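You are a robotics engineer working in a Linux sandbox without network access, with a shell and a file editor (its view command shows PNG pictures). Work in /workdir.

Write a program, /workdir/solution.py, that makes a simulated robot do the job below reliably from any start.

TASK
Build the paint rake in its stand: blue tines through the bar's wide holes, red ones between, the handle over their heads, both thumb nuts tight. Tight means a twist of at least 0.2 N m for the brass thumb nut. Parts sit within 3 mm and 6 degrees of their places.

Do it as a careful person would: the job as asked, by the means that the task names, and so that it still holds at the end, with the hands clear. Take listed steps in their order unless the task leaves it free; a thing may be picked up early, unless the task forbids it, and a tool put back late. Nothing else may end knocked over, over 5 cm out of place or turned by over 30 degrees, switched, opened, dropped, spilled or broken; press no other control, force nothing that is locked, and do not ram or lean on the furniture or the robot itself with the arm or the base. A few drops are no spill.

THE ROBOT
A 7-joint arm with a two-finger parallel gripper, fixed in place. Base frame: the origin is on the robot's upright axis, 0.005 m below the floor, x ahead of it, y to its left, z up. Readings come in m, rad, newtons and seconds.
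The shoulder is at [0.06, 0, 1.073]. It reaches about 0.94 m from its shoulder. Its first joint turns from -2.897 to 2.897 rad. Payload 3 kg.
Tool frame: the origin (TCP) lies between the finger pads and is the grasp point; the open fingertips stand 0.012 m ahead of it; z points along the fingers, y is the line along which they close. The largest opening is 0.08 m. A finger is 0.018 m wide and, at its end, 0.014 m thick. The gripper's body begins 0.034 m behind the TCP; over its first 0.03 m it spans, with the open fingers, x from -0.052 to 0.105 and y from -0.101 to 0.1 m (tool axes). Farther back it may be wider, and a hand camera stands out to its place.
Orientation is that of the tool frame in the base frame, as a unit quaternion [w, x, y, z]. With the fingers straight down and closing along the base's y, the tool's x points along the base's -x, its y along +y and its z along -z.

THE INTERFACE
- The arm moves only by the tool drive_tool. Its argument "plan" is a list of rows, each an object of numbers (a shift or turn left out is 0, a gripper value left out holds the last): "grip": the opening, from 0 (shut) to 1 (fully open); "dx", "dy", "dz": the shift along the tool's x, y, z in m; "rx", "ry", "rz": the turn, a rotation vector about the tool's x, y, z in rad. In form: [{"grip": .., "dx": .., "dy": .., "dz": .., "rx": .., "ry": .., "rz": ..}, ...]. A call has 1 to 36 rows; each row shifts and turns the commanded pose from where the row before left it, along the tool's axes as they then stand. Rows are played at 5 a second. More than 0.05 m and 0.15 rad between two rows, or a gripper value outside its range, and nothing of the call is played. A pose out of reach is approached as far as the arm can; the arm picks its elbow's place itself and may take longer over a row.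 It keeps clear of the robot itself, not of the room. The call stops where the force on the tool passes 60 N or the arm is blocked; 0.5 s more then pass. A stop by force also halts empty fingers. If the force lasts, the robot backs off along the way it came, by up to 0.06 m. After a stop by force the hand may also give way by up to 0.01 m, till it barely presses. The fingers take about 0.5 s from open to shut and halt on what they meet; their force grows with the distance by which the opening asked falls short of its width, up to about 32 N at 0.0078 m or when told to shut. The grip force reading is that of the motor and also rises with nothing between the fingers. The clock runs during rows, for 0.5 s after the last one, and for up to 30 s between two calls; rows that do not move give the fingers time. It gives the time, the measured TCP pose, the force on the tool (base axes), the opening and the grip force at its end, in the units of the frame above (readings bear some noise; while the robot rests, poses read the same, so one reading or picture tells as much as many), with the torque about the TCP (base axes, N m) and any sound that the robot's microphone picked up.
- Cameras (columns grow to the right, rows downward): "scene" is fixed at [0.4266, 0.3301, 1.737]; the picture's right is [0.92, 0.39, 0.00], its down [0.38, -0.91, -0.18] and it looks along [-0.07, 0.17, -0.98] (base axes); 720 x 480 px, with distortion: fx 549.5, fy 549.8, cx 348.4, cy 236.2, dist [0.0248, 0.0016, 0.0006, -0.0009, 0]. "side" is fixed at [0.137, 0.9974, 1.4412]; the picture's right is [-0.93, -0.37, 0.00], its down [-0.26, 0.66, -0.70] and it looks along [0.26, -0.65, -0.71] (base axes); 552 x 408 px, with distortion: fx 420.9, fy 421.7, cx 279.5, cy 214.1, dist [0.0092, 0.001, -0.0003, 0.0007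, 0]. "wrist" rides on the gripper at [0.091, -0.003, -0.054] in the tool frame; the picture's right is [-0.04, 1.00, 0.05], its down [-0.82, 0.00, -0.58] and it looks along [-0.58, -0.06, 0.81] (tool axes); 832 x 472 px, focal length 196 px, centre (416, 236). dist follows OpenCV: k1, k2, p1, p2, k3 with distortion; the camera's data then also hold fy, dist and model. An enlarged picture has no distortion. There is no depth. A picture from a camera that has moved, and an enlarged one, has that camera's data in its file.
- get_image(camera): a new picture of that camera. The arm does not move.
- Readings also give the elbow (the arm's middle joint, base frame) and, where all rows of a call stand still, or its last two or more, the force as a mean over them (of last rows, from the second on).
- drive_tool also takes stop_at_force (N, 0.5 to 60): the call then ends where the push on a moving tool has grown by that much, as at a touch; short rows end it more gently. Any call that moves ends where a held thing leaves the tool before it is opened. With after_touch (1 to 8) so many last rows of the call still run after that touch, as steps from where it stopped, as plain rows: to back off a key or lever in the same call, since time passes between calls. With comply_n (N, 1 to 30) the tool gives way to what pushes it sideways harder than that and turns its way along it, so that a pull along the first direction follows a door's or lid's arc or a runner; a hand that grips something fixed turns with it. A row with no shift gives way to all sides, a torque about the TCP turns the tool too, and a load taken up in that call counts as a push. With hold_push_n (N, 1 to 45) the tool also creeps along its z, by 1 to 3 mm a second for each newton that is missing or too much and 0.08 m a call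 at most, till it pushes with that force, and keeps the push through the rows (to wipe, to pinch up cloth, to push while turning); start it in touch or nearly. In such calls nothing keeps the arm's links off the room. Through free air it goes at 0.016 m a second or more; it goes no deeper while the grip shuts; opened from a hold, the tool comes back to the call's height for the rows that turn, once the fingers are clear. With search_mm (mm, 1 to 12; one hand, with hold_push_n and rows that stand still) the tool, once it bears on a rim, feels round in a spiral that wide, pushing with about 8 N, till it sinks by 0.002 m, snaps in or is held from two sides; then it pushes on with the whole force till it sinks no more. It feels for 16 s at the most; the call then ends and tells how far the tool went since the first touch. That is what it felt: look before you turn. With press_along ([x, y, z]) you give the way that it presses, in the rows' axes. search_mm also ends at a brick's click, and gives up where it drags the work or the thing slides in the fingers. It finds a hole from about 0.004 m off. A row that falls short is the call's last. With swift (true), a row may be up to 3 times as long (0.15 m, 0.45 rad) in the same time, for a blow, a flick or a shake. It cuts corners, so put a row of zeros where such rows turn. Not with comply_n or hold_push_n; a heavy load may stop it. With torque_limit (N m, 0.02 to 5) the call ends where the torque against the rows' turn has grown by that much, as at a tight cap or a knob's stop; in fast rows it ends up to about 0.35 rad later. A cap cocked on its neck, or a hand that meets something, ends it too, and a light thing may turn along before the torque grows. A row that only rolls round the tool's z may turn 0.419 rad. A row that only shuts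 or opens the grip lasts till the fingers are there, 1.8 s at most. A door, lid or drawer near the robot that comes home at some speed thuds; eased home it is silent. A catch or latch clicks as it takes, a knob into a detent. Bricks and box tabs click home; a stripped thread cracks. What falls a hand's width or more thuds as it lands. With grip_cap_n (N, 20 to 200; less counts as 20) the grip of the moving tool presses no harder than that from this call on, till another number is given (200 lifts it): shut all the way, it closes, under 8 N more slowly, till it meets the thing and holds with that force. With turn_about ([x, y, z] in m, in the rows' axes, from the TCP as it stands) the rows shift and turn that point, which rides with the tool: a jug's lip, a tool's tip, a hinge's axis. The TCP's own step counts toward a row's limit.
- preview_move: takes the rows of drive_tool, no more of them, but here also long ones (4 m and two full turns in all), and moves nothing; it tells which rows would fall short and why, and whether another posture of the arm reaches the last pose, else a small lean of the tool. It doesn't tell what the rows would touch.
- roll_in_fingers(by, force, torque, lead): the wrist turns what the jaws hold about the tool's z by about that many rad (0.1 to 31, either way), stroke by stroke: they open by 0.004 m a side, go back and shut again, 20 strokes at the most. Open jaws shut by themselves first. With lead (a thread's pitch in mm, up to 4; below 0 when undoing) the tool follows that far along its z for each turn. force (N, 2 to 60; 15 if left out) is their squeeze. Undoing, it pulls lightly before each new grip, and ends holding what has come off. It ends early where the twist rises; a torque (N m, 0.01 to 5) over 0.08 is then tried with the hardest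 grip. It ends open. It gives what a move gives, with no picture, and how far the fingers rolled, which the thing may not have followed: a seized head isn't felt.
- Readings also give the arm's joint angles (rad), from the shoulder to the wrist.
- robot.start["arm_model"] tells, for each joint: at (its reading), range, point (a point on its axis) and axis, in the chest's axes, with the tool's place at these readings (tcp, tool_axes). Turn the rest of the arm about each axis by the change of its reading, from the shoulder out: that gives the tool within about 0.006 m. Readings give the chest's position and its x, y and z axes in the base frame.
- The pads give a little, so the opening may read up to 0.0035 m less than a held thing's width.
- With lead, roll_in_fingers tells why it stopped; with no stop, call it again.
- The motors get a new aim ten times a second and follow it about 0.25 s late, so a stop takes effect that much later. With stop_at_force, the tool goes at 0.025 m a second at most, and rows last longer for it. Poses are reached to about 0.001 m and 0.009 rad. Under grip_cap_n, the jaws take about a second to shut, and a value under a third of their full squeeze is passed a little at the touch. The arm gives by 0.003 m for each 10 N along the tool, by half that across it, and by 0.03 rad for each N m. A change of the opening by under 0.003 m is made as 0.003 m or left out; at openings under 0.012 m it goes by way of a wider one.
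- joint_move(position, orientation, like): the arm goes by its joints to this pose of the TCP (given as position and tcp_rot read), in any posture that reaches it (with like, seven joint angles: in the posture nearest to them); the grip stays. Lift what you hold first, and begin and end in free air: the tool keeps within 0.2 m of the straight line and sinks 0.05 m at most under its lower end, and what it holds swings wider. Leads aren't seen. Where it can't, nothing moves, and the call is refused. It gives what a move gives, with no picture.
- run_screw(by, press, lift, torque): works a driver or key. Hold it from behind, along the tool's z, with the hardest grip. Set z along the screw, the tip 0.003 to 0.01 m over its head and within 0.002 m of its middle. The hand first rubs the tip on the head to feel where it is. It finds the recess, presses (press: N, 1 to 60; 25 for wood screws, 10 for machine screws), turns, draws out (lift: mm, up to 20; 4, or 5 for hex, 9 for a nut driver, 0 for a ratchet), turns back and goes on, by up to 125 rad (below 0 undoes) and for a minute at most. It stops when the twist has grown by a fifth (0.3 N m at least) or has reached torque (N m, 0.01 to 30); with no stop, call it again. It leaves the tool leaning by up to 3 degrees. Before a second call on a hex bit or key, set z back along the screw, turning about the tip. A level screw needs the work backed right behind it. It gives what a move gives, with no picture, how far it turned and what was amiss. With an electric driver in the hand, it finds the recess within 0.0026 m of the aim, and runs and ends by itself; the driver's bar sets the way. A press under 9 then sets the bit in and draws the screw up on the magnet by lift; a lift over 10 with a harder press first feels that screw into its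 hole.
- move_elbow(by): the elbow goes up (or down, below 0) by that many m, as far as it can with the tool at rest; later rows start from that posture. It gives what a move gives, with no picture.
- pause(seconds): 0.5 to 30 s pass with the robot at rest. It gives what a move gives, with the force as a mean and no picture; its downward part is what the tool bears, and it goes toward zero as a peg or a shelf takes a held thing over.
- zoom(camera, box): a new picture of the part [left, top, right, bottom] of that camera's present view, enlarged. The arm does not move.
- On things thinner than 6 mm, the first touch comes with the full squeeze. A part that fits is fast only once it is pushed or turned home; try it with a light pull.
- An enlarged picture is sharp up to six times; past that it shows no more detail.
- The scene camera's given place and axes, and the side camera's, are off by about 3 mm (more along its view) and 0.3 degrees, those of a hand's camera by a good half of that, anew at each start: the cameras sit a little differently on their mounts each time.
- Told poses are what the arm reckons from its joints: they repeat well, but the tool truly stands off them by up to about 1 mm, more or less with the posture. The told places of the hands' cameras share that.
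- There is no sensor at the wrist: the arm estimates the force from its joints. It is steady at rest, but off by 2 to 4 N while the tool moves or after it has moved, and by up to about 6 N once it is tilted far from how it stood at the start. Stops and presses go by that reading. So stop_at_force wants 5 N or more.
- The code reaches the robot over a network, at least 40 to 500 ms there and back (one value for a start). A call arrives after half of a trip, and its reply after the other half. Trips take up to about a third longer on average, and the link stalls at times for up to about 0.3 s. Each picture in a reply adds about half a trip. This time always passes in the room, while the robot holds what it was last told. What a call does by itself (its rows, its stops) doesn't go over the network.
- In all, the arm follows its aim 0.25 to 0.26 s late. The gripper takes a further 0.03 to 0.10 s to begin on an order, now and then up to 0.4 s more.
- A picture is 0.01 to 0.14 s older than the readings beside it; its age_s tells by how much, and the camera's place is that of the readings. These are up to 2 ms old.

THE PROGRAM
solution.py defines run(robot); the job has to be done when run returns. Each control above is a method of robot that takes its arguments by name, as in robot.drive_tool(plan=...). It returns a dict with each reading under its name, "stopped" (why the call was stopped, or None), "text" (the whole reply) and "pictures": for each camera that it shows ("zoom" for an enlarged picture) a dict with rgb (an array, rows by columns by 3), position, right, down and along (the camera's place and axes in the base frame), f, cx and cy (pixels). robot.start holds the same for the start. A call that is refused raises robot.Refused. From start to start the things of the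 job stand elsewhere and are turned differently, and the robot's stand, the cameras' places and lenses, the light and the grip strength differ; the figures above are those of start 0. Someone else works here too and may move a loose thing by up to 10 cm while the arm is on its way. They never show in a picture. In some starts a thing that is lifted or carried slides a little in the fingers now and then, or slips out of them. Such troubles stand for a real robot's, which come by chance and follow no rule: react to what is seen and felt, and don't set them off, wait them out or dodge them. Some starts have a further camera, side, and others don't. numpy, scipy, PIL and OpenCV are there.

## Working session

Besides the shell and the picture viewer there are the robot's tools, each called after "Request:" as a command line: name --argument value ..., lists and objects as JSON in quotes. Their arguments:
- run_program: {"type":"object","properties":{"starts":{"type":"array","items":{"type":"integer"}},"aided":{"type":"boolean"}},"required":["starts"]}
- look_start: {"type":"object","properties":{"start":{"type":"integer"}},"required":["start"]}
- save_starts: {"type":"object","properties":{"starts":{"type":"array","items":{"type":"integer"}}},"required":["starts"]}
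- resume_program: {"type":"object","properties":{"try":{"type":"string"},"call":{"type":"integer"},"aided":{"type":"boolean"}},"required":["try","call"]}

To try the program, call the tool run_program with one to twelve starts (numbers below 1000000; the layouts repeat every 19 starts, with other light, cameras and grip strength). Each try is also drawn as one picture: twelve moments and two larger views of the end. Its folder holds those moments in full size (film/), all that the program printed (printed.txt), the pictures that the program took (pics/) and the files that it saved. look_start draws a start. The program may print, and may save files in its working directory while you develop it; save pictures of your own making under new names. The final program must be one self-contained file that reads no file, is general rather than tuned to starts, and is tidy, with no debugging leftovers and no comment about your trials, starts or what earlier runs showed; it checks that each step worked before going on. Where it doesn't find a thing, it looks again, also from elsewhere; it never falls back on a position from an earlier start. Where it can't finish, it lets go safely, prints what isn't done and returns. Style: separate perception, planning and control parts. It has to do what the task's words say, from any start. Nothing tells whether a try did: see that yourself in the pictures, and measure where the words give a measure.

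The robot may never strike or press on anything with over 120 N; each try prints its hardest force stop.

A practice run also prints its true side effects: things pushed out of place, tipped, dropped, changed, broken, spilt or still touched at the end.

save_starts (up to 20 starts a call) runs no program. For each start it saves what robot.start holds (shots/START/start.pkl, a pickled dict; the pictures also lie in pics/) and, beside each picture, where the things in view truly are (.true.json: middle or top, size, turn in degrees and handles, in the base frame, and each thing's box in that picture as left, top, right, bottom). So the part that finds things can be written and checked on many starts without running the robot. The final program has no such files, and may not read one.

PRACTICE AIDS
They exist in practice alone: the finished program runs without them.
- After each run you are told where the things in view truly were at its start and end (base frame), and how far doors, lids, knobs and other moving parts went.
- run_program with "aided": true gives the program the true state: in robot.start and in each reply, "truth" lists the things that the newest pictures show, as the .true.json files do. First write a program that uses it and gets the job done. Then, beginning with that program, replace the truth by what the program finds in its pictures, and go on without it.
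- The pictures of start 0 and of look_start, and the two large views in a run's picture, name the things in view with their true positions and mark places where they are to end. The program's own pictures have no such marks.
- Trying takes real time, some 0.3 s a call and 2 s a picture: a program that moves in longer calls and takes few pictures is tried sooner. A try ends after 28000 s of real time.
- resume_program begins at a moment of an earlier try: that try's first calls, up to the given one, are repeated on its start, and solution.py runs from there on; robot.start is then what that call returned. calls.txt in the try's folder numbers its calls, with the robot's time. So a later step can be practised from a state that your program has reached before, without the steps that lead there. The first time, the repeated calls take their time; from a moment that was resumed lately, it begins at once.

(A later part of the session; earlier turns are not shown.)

View /tmp/m161.png

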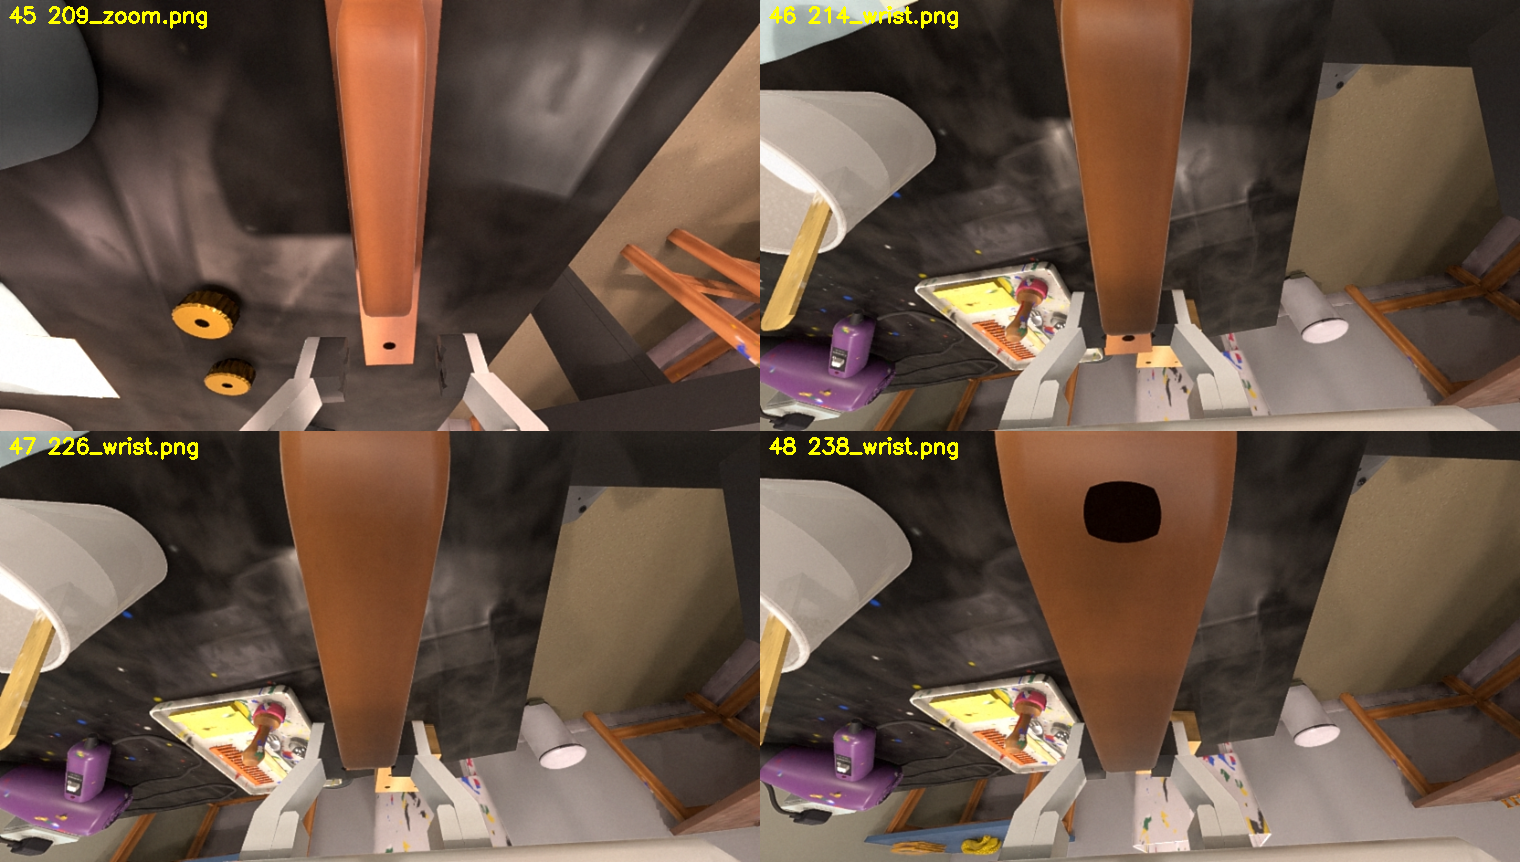

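```bash
cd /workdir && wc -l src/* && cat src/70_job.py
```

```text
    88 src/10_geometry.py
   235 src/20_shapes.py
   173 src/30_fit.py
   242 src/40_detect.py
   143 src/45_measure.py
   354 src/50_planning.py
   194 src/60_control.py
   269 src/65_bench.py
   509 src/70_job.py
  2207 total
# =============================================================================
# Control: the job
# =============================================================================

ATTEMPTS = 8
TWIST_ASKED, TWIST_AIMED = 0.2, 0.33    # N m
THREAD_LEAD = 1.0 / (2 * np.pi)         # mm for each radian


class Job:
    def __init__(self, robot):
        self.robot = robot
        self.bench = Bench(robot)
        self.blocked = []       # grasps that the fingers did not get down to
        self.again = False      # whether the present step has gone wrong before

    def steps(self):
        return ([("finding the parts", self.bench.survey), ("the bar in the stand", self.seat_bar)]
                + [(f"tine {number} ({tine_colour(x)})", partial(self.set_tine, x))
                   for number, x in enumerate(HOLE_XS[::-1], 1)]
                + [("the handle", self.lay_handle),
                   ("the first nut", partial(self.start_nut, STUD_XS[0], 1.8)),
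                   ("the second nut", partial(self.start_nut, STUD_XS[1], 0.7)),
                   ("tightening the nuts", self.tighten_nuts), ("the last check", self.centre_rake)])

    def work(self, steps):
        """Does the steps in order.  Returns those that are not done."""
        for index, (name, step) in enumerate(steps):
            self.blocked = []
            trace('STEP', name, self)
            for attempt in range(ATTEMPTS):
                self.again = attempt > 0
                try:
                    step()
                    break
                except Exception as trouble:
                    print(f"{name}: {trouble}")
                    trace('TROUBLE', name, trouble)
                    with suppress(self.robot.api.Refused):
                        self.back_off()
                    trace('AGAIN', name, self)
            else:
                return steps[index:]
        return []

    def back_off(self):
        """Draws the hand up out of the work, and notes where a part was lost."""
        robot, bench = self.robot, self.bench
        robot.play([robot.aim] * 6)
        if bench.load and not robot.holds:
            lost = bench.held()
            bench.note(bench.load, lost.placed(upright(lost.pose.p, lost.pose.yaw)).standing_on(bench.table))
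            bench.load = None
        elif robot.holds and not bench.load:
            self.release()
        robot.play(path(robot.aim, robot.aim.at_height(max(bench.level(), robot.aim.p[2])), 15))
        if robot.contorted:
            robot.straighten(bench.level() + 200)

    def withdraw(self):
        """Puts down what the hand still holds and takes it well clear of the work."""
        robot, bench = self.robot, self.bench
        try:
            if bench.load:
                self.set_down()
        except Exception:
            robot.feel(robot.aim.at_height(bench.table), stride=4)
            self.release()
        robot.play(path(robot.aim, robot.aim.at_height(max(bench.table + 260, robot.aim.p[2])), 25))

    # ---- handling ----------------------------------------------------------

    def pick(self, kind, part, options):
        """Takes a part by the best of some grasps, after a last look at it."""
        robot, bench = self.robot, self.bench
        obstacles = bench.obstacles(part)
        grasp, opening = best_option(unlike(options, self.blocked), obstacles)
        hemmed_in = len(self.blocked) >= (1 if clearance(grasp, opening, obstacles) < 0 else 3)
        too_far = stretch(grasp) > FULL_REACH + 2 or forearm_clearance(grasp, obstacles) < 2
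        if too_far or hemmed_in and part.foot < bench.table + 15:
            self.rake_out(part)
            raise Failure("the part could not be grasped where it lay and has been drawn aside")
        self.blocked.append(grasp)
        bench.go(grasp.shifted(Z * 28), opening)
        seen = bench.last_look(kind, part)
        if seen is None:
            self.blocked.pop()
            raise Failure("the part does not lie as it was seen")
        if kind in PLATES:
            grasp = seen.pose @ part.pose.inverse() @ grasp
        else:
            grasp = grasp.shifted((seen.middle - part.middle) * [1, 1, 0])
        above = grasp.shifted(Z * 18)
        reached = robot.play(path(robot.aim, above, 4) + path(above, grasp, 4), stop_at_force=8)
        require(reached or robot.pose.p[2] < grasp.p[2] + (8 if kind in PLATES else 2), "the fingers' way is blocked")
        robot.set_jaws(0)
        width = {"bar": BAR_WIDTH, "handle": GRIP_WIDTH, "nut": 2 * NUT_RADIUS}.get(kind, 2 * HEAD_RADIUS)
        if not robot.holds or part.pose.tilt < 0.5 and abs(robot.opening - width * bench.scale[1]) > 3:
            robot.set_jaws(opening)
            raise Failure("the fingers missed the part")
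        self.blocked = []
        bench.take(kind, seen)

    def rake_out(self, part):
        """Draws a part to a better place under one fingertip."""
        robot, bench = self.robot, self.bench
        touch, shift = raking_plan(part, bench.spots, bench.obstacles(part))
        require(forearm_clearance(touch, bench.obstacles(part)) > -5, "the forearm has no room to reach the part")
        bench.go(within_reach(touch.shifted(Z * 25), FULL_REACH), WIDEST)
        robot.feel(touch.shifted(-Z), stride=3, force=10)
        require(robot.pose.p[2] < touch.p[2] + 4, "something is in the hand's way")
        robot.drag(shift, 9)
        robot.rise(25)
        self.blocked = []

    def release(self):
        self.robot.set_jaws(self.robot.opening + 12)
        self.bench.load = None

    def look_at_load(self, points=None):
        """Measures how the part sits in the fingers.  Returns the view, which holds some points too."""
        robot, bench = self.robot, self.bench
        require(robot.holds, "the part slipped out of the fingers")
        view = robot.look(None if points is None else np.vstack([bench.held().corners(), points]))
        part = held_part(view, bench.load, bench.grip, bench.scale)
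        trace('  in hand', view, part, bench.grip.p, (view.hand.pose.inverse() @ part.pose).p, np.degrees(turn_vector((view.hand.pose.inverse() @ part.pose).R @ FINGERS_DOWN)))
        if part.support > 0.45:
            bench.grip = view.hand.pose.inverse() @ part.pose
        return replace(view, load=bench.held(view.hand.pose))

    def lower_load(self, attitude):
        """Lowers what the hand holds on to a free place of the table, well within reach."""
        robot, bench = self.robot, self.bench
        require(bench.spots, "no free place is known")
        options = parking_options(bench.held(Pose()), attitude, robot.opening + 12, bench.spots, bench.obstacles())
        facing = facing_and_lean(robot.aim)[0]
        goal, _ = best_option([(tool, opening, drawback + abs(facing_and_lean(tool)[0] - facing))
                               for tool, opening, drawback in options], bench.obstacles())
        bench.go(goal.shifted(Z * 14))
        robot.feel(goal.shifted(-Z * 1.5), stride=2)
        require(robot.holds, "the part slipped out of the fingers")
        bench.note(bench.load, bench.held().standing_on(bench.table))

    def set_down(self, pitch=None):
        """Puts down what the hand holds, with the tool pitched as now or as told."""
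        robot = self.robot
        pitch = np.arcsin(robot.aim.R[2, 0]) if pitch is None else pitch
        self.lower_load(turn(Y * np.clip(pitch, LEAST_PITCH, MOST_PITCH)))
        self.release()
        robot.play([robot.aim] * 4)
        robot.rise(30, stride=10)

    def tip_over(self):
        """Leans a long part on its edge and pushes it over, towards upright."""
        robot, bench = self.robot, self.bench
        self.lower_load(turn(X * np.copysign(MOST_LEAN, -bench.grip.R[1, 2])))
        robot.grip, bench.load = robot.opening + 7, None
        robot.play(path(robot.aim, robot.aim.shifted(Z - 28 * unit(robot.aim.R[:, 2] * [1, 1, 0])), 2))
        robot.rise(50, stride=10)

    def fetch_long_part(self, kind):
        """Takes the bar or the handle, after righting it if it has rolled over."""
        for _ in range(4):
            part = self.bench.locate(kind)
            if not quarter_turns(part):
                self.pick(kind, part, bar_grasps(part) if kind == "bar" else handle_grasps(part))
                return
            self.pick(kind, part, edge_grasps(kind, part))
            self.tip_over()
        raise Failure(f"the {kind} cannot be set upright")

    def place_long_part(self, kind, find_seat, headroom):
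        """Fetches the bar or the handle and brings it down on its seat.  Returns the seat."""
        robot, bench = self.robot, self.bench
        seat, offsets = find_seat(), probing_offsets(1.3)
        if not bench.load:
            self.fetch_long_part(kind)
        for count, offset in enumerate(offsets[:3] + offsets[:1] + offsets[3:9]):
            seat = find_seat() if count == 3 else seat
            seat = turned_towards(seat, facing_along(seat))
            above = (seat.pose @ bench.grip.inverse()).shifted(Z * (headroom + 30))
            robot.travel(above, bench.level(above) if self.again or count == 3 else above.p[2])
            self.look_at_load()
            goal = seat.pose @ Pose(p=offset) @ bench.grip.inverse()
            robot.settle(goal.shifted(Z * (headroom + 3)), bench.grip([(-110, 0, 0), (110, 0, 0)]), 0.45)
            robot.feel(goal.shifted(-Z * 8), stride=1.5)
            trace('  down', robot.pose.p - goal.p)
            require(robot.holds, "the part slipped out of the fingers")
            require(robot.pose.p[2] > goal.p[2] - 5, "the stand is no longer where it was")
            if robot.pose.p[2] < goal.p[2] + 3.3:
                return seat
            robot.move(robot.aim.at_height(goal.p[2] + headroom + 15), stride=10)
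        raise Failure("the part does not go down on its seat")

    # ---- the bar -----------------------------------------------------------

    def seat_bar(self):
        robot, bench = self.robot, self.bench
        if bench.bar:
            bench.note("stand", bench.bar.carrying("stand", -Z * SEAT).standing_on(bench.table))
            bench.seen["bar"], bench.bar = [bench.bar], None
        seat = self.place_long_part("bar", lambda: bench.locate("stand").carrying("bar", Z * SEAT),
                                    (STAND_TOP - SEAT) * bench.scale[2])
        pull = pull_needed(seat.at([(x, 0, NUT_SEAT + FINGERTIP) for x in STUD_XS]))
        if pull.any():
            robot.pull(pull, 40)
        seat = bench.held()
        self.release()
        bench.bar, bench.seen["stand"] = seat.placed(upright(seat.pose.p, seat.pose.yaw)), []
        bar = fit([bench.inspect_rake()], bench.bar, RESTING, 3)
        trace('bar seated', bar, bar.pose.p[2] - bench.table - SEAT * bench.scale[2])
        require(np.abs(bar.at([(x, 0, -SEAT) for x in STUD_XS])[:, 2] - bench.table).max() < 3.5,
                "the bar lies on the stand's rim")

    # ---- the tines ---------------------------------------------------------

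    def draw_tine(self, colour):
        """Draws a tine out of the block, which is first pulled nearer if it is out of reach."""
        robot, bench = self.robot, self.bench
        heads = {seat: bench.seen["block"][0].carrying("head", seat) for seat in BLOCK_SEATS if bench.stock[seat]}
        seats = sorted(heads, key=lambda seat: length(heads[seat].pose.p - SHOULDER))
        pull = pull_needed([head.pose.p + Z * FINGERTIP for head in heads.values()])
        if pull.any():
            self.pick(bench.stock[seats[0]], heads[seats[0]], makeshift_grasps(heads[seats[0]]))
            robot.pull(pull, 25)
            self.release()
            raise Failure("the block was out of reach and has been drawn nearer")
        seat = next(seat for seat in seats if bench.stock[seat] == colour)
        self.pick(colour, heads[seat], upright_grasps(heads[seat], 24, bench.bar.pose.yaw))
        bench.stock[seat] = None
        bench.grip = Pose(FINGERS_DOWN, bench.grip.p * Z)
        robot.rise(SHAFT * bench.scale[2] + 8)

    def gather_tine(self, colour):
        """Picks up a tine that has fallen, so that the leaning hand can hold it upright."""
        bench = self.bench
        for reluctance in (50, 200, 400, 400):
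            tine = bench.locate(colour)
            self.pick(colour, tine, fallen_tine_grasps(tine, reluctance))
            if abs(righting_pitch(bench.grip)) < 0.9 and length(bench.grip(Z * HEAD_TOP / 2)) < 14:
                return
            self.set_down()
        raise Failure("the fallen tine cannot be taken by its head")

    def fetch_tine(self, x):
        bench, colour = self.bench, tine_colour(x)
        if self.again or colour not in bench.stock.values():
            bench.take_stock()
        left = list(bench.stock.values()).count(colour)
        wanted = sum(tine_colour(hole) == colour for hole in HOLE_XS if hole <= x)
        if not left or left < wanted and bench.seen.get(colour):
            self.gather_tine(colour)
        else:
            self.draw_tine(colour)

    def insert_tine(self, x):
        """Feels the tine into its hole, as far as leaves the fingertips clear of the bar."""
        robot, bench = self.robot, self.bench
        shaft, yaw = Z * SHAFT * bench.scale[2], bench.bar.pose.yaw
        leaning = abs(righting_pitch(bench.grip)) > 0.35
        end = shaft / 2 if leaning else Z * 1.5

        def seated(facing):
            return upright(bench.bar.at((x, 0, BAR_TOP)), facing) @ bench.grip.inverse()

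        if leaning:
            options = [(seated(facing).shifted(end), 30, 0) for facing in all_round(10)]
            yaw = (best_option(options, bench.obstacles())[0] @ bench.grip).yaw
        bench.go(seated(yaw).shifted(shaft + Z * 12))
        for offset in [np.zeros(3)] + probing_offsets(2.0):
            view = self.look_at_load(bench.bar.at([(x - 35, y, BAR_TOP) for y in (-20, 20)]))
            require(leaning or bench.track_bar(view), "the stand is no longer where it was")
            goal = seated(yaw)
            robot.settle(goal.shifted(shaft + Z * 2 + offset), bench.grip([-shaft]), 0.5)
            robot.feel(goal.shifted(shaft - Z * 10 + offset))
            if robot.pose.p[2] < (goal.p + shaft)[2] - 5:
                robot.feel(goal.shifted(shaft - Z * 14 + leaning * offset), stride=2, force=12)
                robot.feel(goal.shifted(end + leaning * offset), stride=3, force=12)
                trace('  tine down', robot.pose.p - goal.p)
                if leaning or robot.pose.p[2] < goal.p[2] + 15:
                    return
            robot.move(robot.aim.at_height((goal.p + shaft)[2] + 12), stride=10)
        raise Failure("the tine does not go into its hole")

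    def press_home(self, x):
        """Presses down a tine that stands high in this hole.  Tells whether one sits there afterwards."""
        robot, bench = self.robot, self.bench
        for _ in range(3):
            head = head_in_bar(bench.inspect_rake(), bench.bar, x, SHAFT - 8)
            seat = bench.bar.at((x, 0, BAR_TOP))
            if head is None or head.pose.p[2] < seat[2] + 2:
                return head is not None
            touching = tool_at(head.at(Z * HEAD_TOP) + Z * FINGERTIP, bench.bar.pose.yaw)
            bench.go(touching.shifted(Z * 10), 0)
            robot.feel(touching.shifted(seat - head.pose.p - Z * 2), stride=2, force=12)
        raise Failure("the tine sticks in its hole")

    def set_tine(self, x):
        robot, bench = self.robot, self.bench
        if bench.load:
            bench.inspect_rake()
        if bench.load or not (self.again and self.press_home(x)):
            if not bench.load:
                self.fetch_tine(x)
            self.insert_tine(x)
            self.release()
            robot.rise(30)
            seat = bench.bar.carrying("head", (x, 0, BAR_TOP))
            head = head_in_bar(robot.look(seat.corners(), 25), bench.bar, x, 0)
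            trace('  head', head and head.support, head and head.pose.p - seat.pose.p)
            require(head and head.support > 0.7 and head.pose.p[2] < seat.pose.p[2] + 1.5 or self.press_home(x),
                    "the tine is not in its hole")
        bench.seen[tine_colour(x)] = []
        bench.fitted.append(("head", (x, 0, BAR_TOP)))

    # ---- the handle --------------------------------------------------------

    def find_handle_seat(self):
        self.bench.inspect_rake()
        return self.bench.bar.carrying("handle", HANDLE_SEAT)

    def check_handle(self):
        """Sees that the handle lies on the rake.  Returns how far each of its holes is from its place."""
        bench = self.bench
        view, seat = bench.inspect_rake(), bench.bar.carrying("handle", HANDLE_SEAT)
        handle = fit([view], seat, RESTING, 3, [bench.bar] + bench.rake("nut"))
        trace('handle seated', view, handle, seat.pose.inverse()(handle.pose.p))
        holes = [(x, 0, PLATE_TOP) for x in STUD_XS]
        misfits = handle.at(holes) - seat.at(holes)
        trace('  misfits', *(misfits @ seat.pose.R))
        require(handle.support > 0.5 and np.abs(misfits).max() < 3, "the handle does not lie on the tines' heads")
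        return misfits

    def grip_handle(self):
        """Grips the handle where it lies on the rake."""
        robot, bench = self.robot, self.bench
        handle = bench.bar.carrying("handle", HANDLE_SEAT)
        grasp, opening = best_option(handle_grasps(handle), bench.obstacles(handle))
        bench.go(grasp.shifted(Z * 28), opening)
        robot.feel(grasp, stride=4)
        robot.set_jaws(0)

    def lay_handle(self):
        bench = self.bench
        if ("handle", HANDLE_SEAT) in bench.fitted:
            bench.note("handle", bench.bar.carrying(*bench.fitted.pop()))
        self.place_long_part("handle", self.find_handle_seat, (STUD_TOP - HANDLE_SEAT[2]) * bench.scale[2])
        self.release()
        bench.fitted.append(("handle", HANDLE_SEAT))
        self.ease_handle()

    def ease_handle(self):
        """Frees the handle if the edge of a hole has caught on its stud, short of the tines' heads."""
        for _ in range(4):
            gaps = self.check_handle()[:, 2]
            if gaps.max() < 0.6:
                return
            self.grip_handle()
            self.robot.play(jiggle(self.robot.aim.shifted(Z), gaps.mean() + 2.5), stop_at_force=10)
            self.release()

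    # ---- the nuts ----------------------------------------------------------

    def round_nut(self, gap):
        """The opening that leaves a gap on each side of a nut."""
        return 2 * (NUT_RADIUS * self.bench.scale[0] + gap)

    def fetch_nut(self):
        """Takes a nut upright, after bringing it nearer or turning it collar down if need be."""
        bench, opening = self.bench, self.round_nut(7)
        for reluctance in range(50, 301, 50):
            nut = bench.locate("nut")
            if nut.pose.tilt > 0.1:
                options = righting_grasps(nut, opening) + makeshift_grasps(nut, (0,), reluctance)
            else:
                options = upright_grasps(nut, opening, facing_across(bench.bar))
                options += makeshift_grasps(nut, (0, -10, 10, -20, 20), reluctance)
            self.pick("nut", nut, options)
            if abs(righting_pitch(bench.grip)) < 0.05 and abs(bench.grip.R[1, 2]) < 0.1:
                bench.grip = Pose(FINGERS_DOWN, bench.grip.p * Z)
                return
            self.set_down(righting_pitch(bench.grip))
        raise Failure("the nut cannot be taken upright")

    def slip_on_nut(self, x):
        """Lowers the nut over its stud until it meets the thread, and gives it a first turn."""
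        robot, bench = self.robot, self.bench
        stud, views = bench.bar.carrying("stud", (x, 0, 0)), []
        least, most = self.arc_round(bench.bar.carrying("nut", (x, 0, NUT_SEAT)))
        facing = np.clip(facing_across(bench.bar) + 0.6, min(least + 1.5, most), most)
        for yaw in (max(facing - 1.2, least), facing):
            bench.go(upright(stud.at(Z * STUD_TOP) + Z * 22, yaw) @ bench.grip.inverse())
            views.append(self.look_at_load(stud.corners()))
        found = fit(views, stud, freedom(2, 2, 1), 2.5)
        trace('  stud', views[0], found, found.pose.p - stud.pose.p)
        trace('  stud', views[1], found)
        require(found.support > 0.4, "the stand is no longer where it was")
        for offset in probing_offsets(1.1):
            goal = upright(found.at(Z * STUD_TOP) + offset, facing) @ bench.grip.inverse()
            robot.settle(goal.shifted(Z * 3), bench.grip([(0, 0, 0)]), 0.35)
            robot.feel(goal.shifted(-Z * 17))
            trace('  nut down', robot.pose.p - goal.p)
            if robot.holds and robot.pose.p[2] < goal.p[2] - 5:
                bench.bar = bench.bar.placed(bench.bar.pose.shifted((found.pose.p - stud.pose.p) * [1, 1, 0]))
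                nut, bench.load = bench.held(), None
                robot.run_on(min(1.5, facing - least), self.round_nut(4), 0.2)
                return self.nut_on_stud(nut.placed(upright(nut.pose.p, 0)), (0, -4, 4))
            robot.move(goal.shifted(Z * 8))
            self.look_at_load(stud.corners())
        raise Failure("the nut does not go over its stud")

    def arc_round(self, nut):
        return free_arc(nut.pose.p + Z * NUT_GRASP, self.round_nut(4), self.bench.obstacles(nut))

    def nut_on_stud(self, guess, rises=(0, -3, 3)):
        """The nut on a stud as the camera sees it from where it is, or None."""
        guesses = [guess.placed(guess.pose.shifted(Z * rise)) for rise in rises]
        view = self.robot.look(np.vstack([nut.corners() for nut in guesses]), 15)
        nut = best_fit([view], guesses, freedom(1.5, 1.5, 3), 3)
        trace('  nut on stud', view, nut, 'gap', self.bench.bar.pose.inverse()(nut.pose.p)[2] - NUT_SEAT * nut.scale[2], view.hand.pose.inverse()(nut.pose.p))
        return nut if nut.support > 0.65 and is_brass(view, nut) else None

    def reach_nut(self, x):
        """Lowers the open fingers round the nut on a stud.  Returns the nut, or None if there is none."""
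        bench = self.bench
        bench.inspect_rake()
        seat = bench.bar.carrying("nut", (x, 0, NUT_SEAT))
        facing = np.clip(facing_across(bench.bar) + 1.0, *self.arc_round(seat))
        bench.go(tool_at(seat.pose.p + Z * 42, facing), self.round_nut(4))
        nut = self.nut_on_stud(seat, (0, 3, 6, 9))
        if nut:
            require(self.robot.feel(tool_at(nut.pose.p + Z * NUT_GRASP, facing), stride=4, force=9),
                    "something is in the fingers' way")
        return nut

    def swing_back(self, nut, angle):
        """Turns the open fingers back round a nut for a stroke.  Returns the turn that there is room for."""
        least, most = self.arc_round(nut)
        facing = np.clip(facing_and_lean(self.robot.aim)[0], min(least + angle, most), most)
        self.robot.swing_to(tool_at(nut.pose.p + Z * NUT_GRASP, facing))
        return min(angle, facing - least)

    def run_down(self, x, nut, slack):
        """Runs the nut between the open fingers down to `slack` above its seat, or until it meets the handle."""
        seat, stalls = self.bench.bar.at((x, 0, NUT_SEAT))[2], 0
        for _ in range(5):
            require(nut, "the nut is not on its stud")
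            if nut.pose.p[2] < seat + (slack + 0.3 if stalls < 2 else 3):
                return
            goal = max(seat + slack, nut.pose.p[2] - 2.9)
            for _ in range(12):
                if nut.pose.p[2] > goal + 0.1 and stalls < 2:
                    angle = self.swing_back(nut, (nut.pose.p[2] - goal) / THREAD_LEAD)
                    turned = self.robot.run_on(angle, self.round_nut(4))
                    nut = nut.placed(nut.pose.shifted(-Z * THREAD_LEAD * turned))
                    stalls = stalls + 1 if turned < angle / 2 else 0
            nut = self.nut_on_stud(nut)
        raise Failure("the nut does not run down its thread")

    def start_nut(self, x, slack):
        """Screws a nut on loosely: one tight nut alone would lever the handle up."""
        bench, nut = self.bench, None
        if bench.load:
            bench.inspect_rake()
        elif self.again:
            nut = self.reach_nut(x)
        if not (nut or bench.load):
            self.fetch_nut()
        self.run_down(x, nut or self.slip_on_nut(x), slack)
        bench.fitted.append(("nut", (x, 0, NUT_SEAT)))

    def tighten_nut(self, x):
        """Turns a nut until it resists firmly or the pads slip on it.  Returns the twist reached."""
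        nut, twists, idle, turned = self.reach_nut(x), [0.0], [self.robot.moment], 0
        while turned < 14 and max(twists) < TWIST_AIMED and sum(twist > TWIST_ASKED for twist in twists) < 2:
            require(nut, "a nut is not on its stud")
            angle = self.swing_back(nut, 1.9 if twists[-1] > TWIST_ASKED else 2.9)
            twists.append(self.robot.wind(angle, self.round_nut(4), TWIST_AIMED + 0.03, idle))
            nut, turned = self.nut_on_stud(nut), turned + max(angle, 1)
        trace('tightened', x, np.array(twists), nut)
        return max(twists)

    def tighten_nuts(self):
        """Tightens the nuts in turn, twice over, since each may settle the handle under the other."""
        if not self.again:
            self.run_down(STUD_XS[0], self.reach_nut(STUD_XS[0]), 0.7)
        twists = [self.tighten_nut(x) for x in STUD_XS * (1 if self.again else 2)]
        require(min(twists[-2:]) > TWIST_ASKED, "a nut does not get tight")
        print("The nuts held twists of {:.2f} and {:.2f} N m.".format(*twists[-2:]))

    def centre_rake(self):
        """Checks the finished rake, and shifts it back if the twisting has pushed it aside in the stand."""
        for _ in range(3):
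            self.check_handle()
            offset = (self.bench.stand.pose.p - self.bench.bar.pose.p) * [1, 1, 0]
            trace('off centre', offset)
            if length(offset) < 1.2:
                return
            self.grip_handle()
            self.robot.feel(self.robot.aim.shifted(offset), stride=0.3, force=15)
            self.release()
        require(length(offset) < 3, "the rake sits askew in the stand")


def run(robot):
    job = Job(Robot(robot))
    left = job.work(job.steps())
    job.withdraw()
    print("Not done: " + ", ".join(name for name, _ in left) if left else "The rake is built and both nuts are tight.")
```

```bash
cd /workdir && cat src/45_measure.py src/60_control.py
```

```text
# =============================================================================
# Perception: measuring
# =============================================================================

LYING = freedom(5, 5, 1, yaw=0.05)
RESTING = freedom(3, 3, 3, 0.05, 0.05, 0.05)
HELD = {"bar": freedom(5, 0.5, 5, 0.01, 0.1, 0.01), "handle": freedom(5, 0.5, 5, 0.01, 0.1, 0.01),
        "nut": freedom(0.3, 0.3, 3, 0.01, 0.1), "red": freedom(0.3, 0.3, 3, 0.03, 0.05),
        "blue": freedom(0.3, 0.3, 3, 0.03, 0.05)}


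def sliding(part):
    """The freedom of a part to slide and turn a little on a level, whichever way up it lies."""
    upward = np.abs(part.pose.R[2])
    return freedom(*0.2 + 3 * np.sqrt(1 - np.minimum(upward, 1) ** 2), *0.03 * upward)


def best_fit(views, guesses, free, reach, others=()):
    return max((fit(views, guess, free, reach, others) for guess in guesses), key=lambda part: part.support)


def upturned(nut):
    return nut.placed(nut.pose @ Pose(turn(Y * np.pi), Z * NUT_TOP * nut.scale[2]))


def tumbled_part(views, kind, rough, table):
    """A part that lies any way up and at any height, from two views, the first of which showed it roughly."""
    def shown(part, view):
        if kind == "nut":
            return view.frames(part.corners()).mean() > 0.8 and has_colours_of(kind, view, part)
        return view.frames(part.middle, 15)

    def likeliest(guesses, reach):
        parts = [fit(views, guess, TUMBLED, reach) for guess in guesses]
        return max((part for part in parts if all(shown(part, view) for view in views)),
                   key=lambda part: part.support, default=replace(rough, support=0.0))

    best = likeliest([along_sight(views[0], rough, factor) for factor in np.linspace(0.91, 1.09, 7)]
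                     + detect_dropped(views[1], kind, table, rough.scale), 3)
    if kind != "nut":
        return best
    # The knurls give false edges, and the two faces are much alike.
    shifts = [0 * Z] + [4 * side * axis for axis, side in product((X, Y, Z), (1, -1))]
    return likeliest([nut.placed(nut.pose.shifted(shift)) for nut, shift in product((best, upturned(best)), shifts)], 2)


def head_in_bar(view, bar, x, highest):
    """The head of the tine in a hole of the bar, standing up to `highest` above its seat, or None."""
    for rise in range(0, highest + 1, 4):
        head = fit([view], bar.carrying("head", (x, 0, BAR_TOP + rise)), freedom(0.7, 0.7, 2), 3, [bar])
        trace('  head', view, head, bar.local(head.pose.p) - (x, 0, BAR_TOP))
        if head.support > 0.5 and head_colour(view, head, bar) == tine_colour(x):
            return head
    return None


def tine_in_block(views, block, seat, expected):
    """The colour of the tine in a seat of the block, or None.  Where none is expected, its outline has to fit too."""
    for view in views:
        head = fit([view], block.carrying("head", seat), freedom(1, 1, 0.5), 2)
        if head_colour(view, head) and (expected or head.support > 0.65):
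            return head_colour(view, head)
    return None


def sight_bar(view, level, scale, slack, *guesses):
    """Bars in a view whose height and size are known only roughly: by colour, or else by their edges."""
    def fitting(rough, patches=()):
        nearer = [fit([view], guess, freedom(15, 15, yaw=0.05, width=0.05), 12) for guess in rough]
        return confirmed(view, "bar", [*patches, *rough, *nearer], 0.1)

    bars = fitting(guesses, patch_guesses(view, "bar", level, scale, (1 - slack, 1 + slack)))
    for growth in sorted(np.arange(-slack, slack, 0.07), key=abs):
        bars = bars or fitting(edge_guesses(view, "bar", view.on_level(view.centre, level), scale * (1 + growth)))
    return bars


def triangulate(first, second):
    """The bar at its true height and size, from two (view, bar) pairs that assumed a height."""
    eyes = [view.camera.p for view, _ in (first, second)]
    rays = [bar.at(Z * BAR_TOP) - view.camera.p for view, bar in (first, second)]
    sizes = [240 * bar.scale[0] for _, bar in (first, second)]
    system = np.vstack([np.column_stack([rays[0], -rays[1]]), [sizes[0], -sizes[1]]])
    gap = np.append(eyes[1] - eyes[0], 0)
    factors = np.linalg.lstsq(system, gap, rcond=None)[0]
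    if length(gap) < 80 or length(system @ factors - gap) > 20:
        return None
    bar = second[1]
    return Part(bar.shape, Pose(bar.pose.R, eyes[1] + factors[1] * (bar.pose.p - eyes[1])),
                factors[1] * bar.scale)


def held_part(view, kind, grip, scale):
    """The part in the fingers.  It may have slid or swung since it was seen at `grip`."""
    def after(slip):
        slide, sink, swing = slip
        tool = view.hand.pose.nudged((slide, 0, sink, 0, swing, 0))
        return fit([view], Part(SHAPES[kind], tool @ grip, scale), HELD[kind], 3)

    best = after((0, 0, 0))
    slides = (0, -6, 6) if kind in PLATES else (0, -3, 3)
    for swing, sink, slide in product((0, -0.08, 0.08, -0.18, 0.18, -0.3, 0.3), (0, 4, 8), slides):
        if best.support > 0.72:
            break
        best = max(best, after((slide, sink, swing)), key=lambda part: part.support)
    return best


def peak_twist(moments, idle):
    """The most twist that noisy readings vouch for.  It rises and falls as the pads slip over the knurls."""
    highest = np.sort(moments)[::-1] - np.mean(idle)
    return max(np.mean(highest[:count]) - doubt for count, doubt in zip(range(1, len(highest) + 1), (0.12, 0.06, 0.03)))


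def sustained(moments, idle):
    """Whether a firm twist has lasted so long that more than the nut may be turning."""
    return len(moments) >= 4 and min(moments[-4:]) - np.mean(idle) > 0.22


def raised_points(views, table):
    """Points of whatever stands on the table, from three views a little apart."""
    first, *others = views
    rows, columns = first.rgb.shape[:2]
    pixels = np.stack(np.meshgrid(np.arange(columns), np.arange(rows)), -1)
    anchors = np.float32(list(product((0.3 * columns, 0.7 * columns), (0.1 * rows, 0.5 * rows))))
    heights = np.arange(-30, 180, 5)
    images = [cv2.GaussianBlur(np.sqrt(view.rgb + 4), (0, 0), 0.7) for view in views]
    images = [image - cv2.blur(image, (15, 15)) for image in images]
    costs = np.zeros((len(heights), rows, columns), np.float32)
    for cost, height in zip(costs, heights):
        for view, image in zip(others, images[1:]):
            seen_at = np.float32(view.project(first.on_level(anchors, table + height)))
            warp = cv2.getPerspectiveTransform(seen_at, anchors)
            cost += cv2.blur(np.abs(cv2.warpPerspective(image, warp, (columns, rows)) - images[0]).sum(-1), (7, 7))
    best = heights[costs.argmin(0)]
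    rival = np.where(np.abs(heights[:, None, None] - best) > 20, costs, np.inf).min(0)
    sure = (best > 25) & (best < 150) & (rival > 1.6 * costs.min(0) + 0.1)
    sure = cv2.erode(sure.astype(np.uint8), np.ones((3, 3))) > 0
    points = first.on_level(pixels[sure], table + best[sure][:, None])
    points = 4 * np.unique(np.round(points[first.shows(points)] / 4), axis=0)
    return points[KDTree(points).query_ball_point(points, 12, return_length=True) >= 12]


# =============================================================================
# Control: the robot
# =============================================================================

class Failure(Exception):
    """A step could not be done."""


def require(condition, complaint):
    if not condition:
        raise Failure(complaint)


class Robot:
    """The robot's controls in millimetres and absolute poses."""

    def __init__(self, api):
        self.api = api
        self.reply = api.pause(seconds=0.5)
        self.aim = self.pose
        self.grip = self.opening
        self.home = self.joints
        self.mount_error = np.zeros(6)
        self.lens = make_view(api.get_image(camera="wrist")["pictures"]["wrist"], self.hand)
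        self.mount = self.pose.inverse() @ self.lens.camera

    @property
    def pose(self):
        w, *xyz = self.reply["tcp_rot"]
        return Pose(Rotation.from_quat([*xyz, w]).as_matrix(), 1000 * np.array(self.reply["position"]))

    @property
    def joints(self):
        return list(self.reply["joint angles"])

    @property
    def contorted(self):
        """Whether the elbow has swung far aside, or the wrist has turned over in passing its straight position."""
        return abs(self.joints[2]) > 1.3 or abs(self.joints[4]) > 1.6 or self.joints[5] < 0

    @property
    def opening(self):
        return 1000 * self.reply["opening"]

    @property
    def moment(self):
        return self.reply["moment"][2]

    @property
    def hand(self):
        return hand_model(self.pose, self.opening)

    @property
    def holds(self):
        return self.grip == 0 and self.opening > 1

    def look_from_above(self):
        return make_view(self.api.get_image(camera="scene")["pictures"]["scene"], self.hand)

    def look(self, points=None, margin=12):
        """A picture of the hand camera, enlarged to hold the points with a margin in pixels."""
        size = np.array(self.lens.rgb.shape[1::-1])
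        share, middle = 1.0, size / 2
        if points is not None:
            pixels = np.clip(replace(self.lens, camera=self.pose @ self.mount).project(points), 0, size)
            share = max(*(np.ptp(pixels, axis=0) + 2 * margin) / size, 1 / 6)
            middle = (pixels.min(0) + pixels.max(0)) / 2
        if share > 0.9:
            picture = self.api.get_image(camera="wrist")["pictures"]["wrist"]
        else:
            corner = np.clip(middle - share * size / 2, 0, size * (1 - share))
            box = [int(value) for value in (*corner, *(corner + share * size))]
            picture = self.api.zoom(camera="wrist", box=box)["pictures"]["zoom"]
        view = make_view(picture, self.hand)
        hand = hand_model(view.camera @ self.mount.inverse(), self.opening)
        return replace(view, hand=hand).corrected(self.mount_error)

    def play(self, poses, **options):
        """Drives through the poses.  Tells whether the way was free."""
        for first in range(0, len(poses), 36):
            rows, aim = [], self.aim
            for pose in poses[first:first + 36]:
                step, aim = aim.inverse() @ pose, pose
                numbers = np.round([*step.p / 1000, *turn_vector(step.R), min(self.grip / WIDEST, 1)], 7)
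                rows.append(dict(zip(("dx", "dy", "dz", "rx", "ry", "rz", "grip"), numbers.tolist())))
            self.reply = self.api.drive_tool(plan=rows, **options)
            self.aim = aim
            if self.reply["stopped"] or length(self.pose.p - aim.p) > 5 + 0.4 * length(self.reply["wrist_force"]):
                self.aim = self.pose
                return False
        return True

    def move(self, *goals, opening=None, stride=40):
        """Moves through free air and learns a little of how the arm stands off its aim."""
        self.grip = self.grip if opening is None else opening
        legs = [pose for start, end in zip((self.aim, *goals), goals) for pose in path(start, end, stride)]
        if not self.play(legs + [goals[-1]]):
            raise Failure(f"a move was cut short ({self.reply['stopped']})")
        error = self.aim.inverse() @ self.pose
        trace('      moved', error.p, turn_vector(error.R) * 1000)
        self.aim = self.aim.nudged(0.4 * np.concatenate([error.p, turn_vector(error.R)]))

    def travel(self, goal, level, opening=None):
        """Goes up to at least `level`, across, and gently down to the goal."""
        level = max(level, min(self.aim.p[2], goal.p[2]))
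        up, over = (within_reach(pose.at_height(level), FULL_REACH) if pose.p[2] < level else pose
                    for pose in (self.aim, goal))
        if opening is not None and opening > self.grip + 1 and self.aim.p[2] < level - 5:
            self.move(up)
        self.move(up, over, opening=opening)
        require(level <= goal.p[2] or self.feel(goal, stride=10, force=15), "something is in the hand's way")

    def straighten(self, height):
        """Brings the arm back to the kind of posture in which it started, with the tool upright."""
        goal = within_reach(tool_at(self.aim.at_height(height).p, facing_and_lean(self.aim)[0]), 600)
        like = [bearing(goal.p), *self.home[1:6], -ROLL_MIDDLE - wrist_roll(goal.p, facing_and_lean(goal)[0])]
        self.reply = self.api.joint_move(position=(goal.p / 1000).tolist(), like=like,
                                         orientation=np.roll(Rotation.from_matrix(goal.R).as_quat(), 1).tolist())
        self.aim = self.pose

    def settle(self, goal, points, tolerance):
        """Comes down to the goal until some points of the tool lie right, seen from above."""
        self.move(goal.shifted(Z * 5), goal)
        for _ in range(5):
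            error = np.linalg.norm((self.pose(points) - goal(points))[:, :2], axis=1).max()
            trace('    settle', error)
            if error < tolerance:
                return
            self.move(goal.shifted(Z * 5), goal)

    def feel(self, goal, stride=1.0, force=7):
        """Goes slowly to the goal, or until a touch.  Tells whether it got there."""
        return self.play(path(self.aim, goal, stride), stop_at_force=force)

    def pull(self, shift, force):
        """Draws what the fingers hold along the table, farther by what the arm gives, and eases off."""
        self.feel(self.aim.shifted(shift + 8 * unit(shift)), stride=0.5, force=force)
        self.play(path(self.aim, Pose(self.aim.R, self.pose.p).at_height(self.aim.p[2]), 2))

    def drag(self, shift, force):
        """Moves sideways while pressing down."""
        self.play([self.aim] * 5 + path(self.aim, self.aim.shifted(shift), 2.5),
                  hold_push_n=force, press_along=(-self.aim.R[2]).tolist())
        self.aim = self.pose

    def rise(self, by, stride=20):
        self.move(self.aim.shifted(Z * by), stride=stride)

    def set_jaws(self, opening):
        self.grip = opening
        self.play([self.aim])

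    def swing_to(self, goal):
        """Rolls the tool on the spot to the facing of a pose close by, and goes there."""
        self.play(spin(self.aim, facing_and_lean(self.aim)[0] - facing_and_lean(goal)[0]))
        self.move(goal)

    def let_go_of_nut(self, opening):
        """Opens and rolls back a little, which frees a pad that has caught in the knurls."""
        self.grip, eased = opening, self.aim.at_height(max(self.aim.p[2], self.pose.p[2]))
        self.play([eased] * 4 + spin(eased, -0.4))

    def run_on(self, angle, opening, stride=0.41):
        """Grips a nut, turns it clockwise while it turns freely, and lets go.  Returns the turn."""
        self.set_jaws(0)
        facing, pressed = facing_and_lean(self.pose)[0], self.aim.shifted(-Z * 0.8)
        self.play([pressed] + spin(pressed, angle, stride), torque_limit=0.4)
        require(self.holds, "there is no nut between the fingers")
        turned = facing - facing_and_lean(self.pose)[0]
        self.let_go_of_nut(opening)
        trace('    stroke', turned)
        return turned

    def wind(self, angle, opening, twist, idle):
        """Grips a nut, turns it step by step up to a twist, and lets go.  Returns the twist reached.

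        Pressing down keeps the stand from turning along.  `idle` collects readings of the
        moment with open fingers, which give its zero.
        """
        idle.append(self.moment)
        self.set_jaws(0)
        require(self.holds, "there is no nut between the fingers")
        self.play([self.aim.shifted(-Z * 2.5)])
        moments, step = [], 0.12
        while not moments or angle > 0 and peak_twist(moments, idle) < twist and not sustained(moments, idle):
            self.play(spin(self.aim, step))
            moments.append(self.moment)
            angle, step = angle - step, 0.12 if self.moment - np.mean(idle) > 0.15 else 0.2
        self.let_go_of_nut(opening)
        idle.append(self.moment)
        trace('    wind', np.mean(idle), np.array(moments), peak_twist(moments, idle))
        return peak_twist(moments, idle)
```

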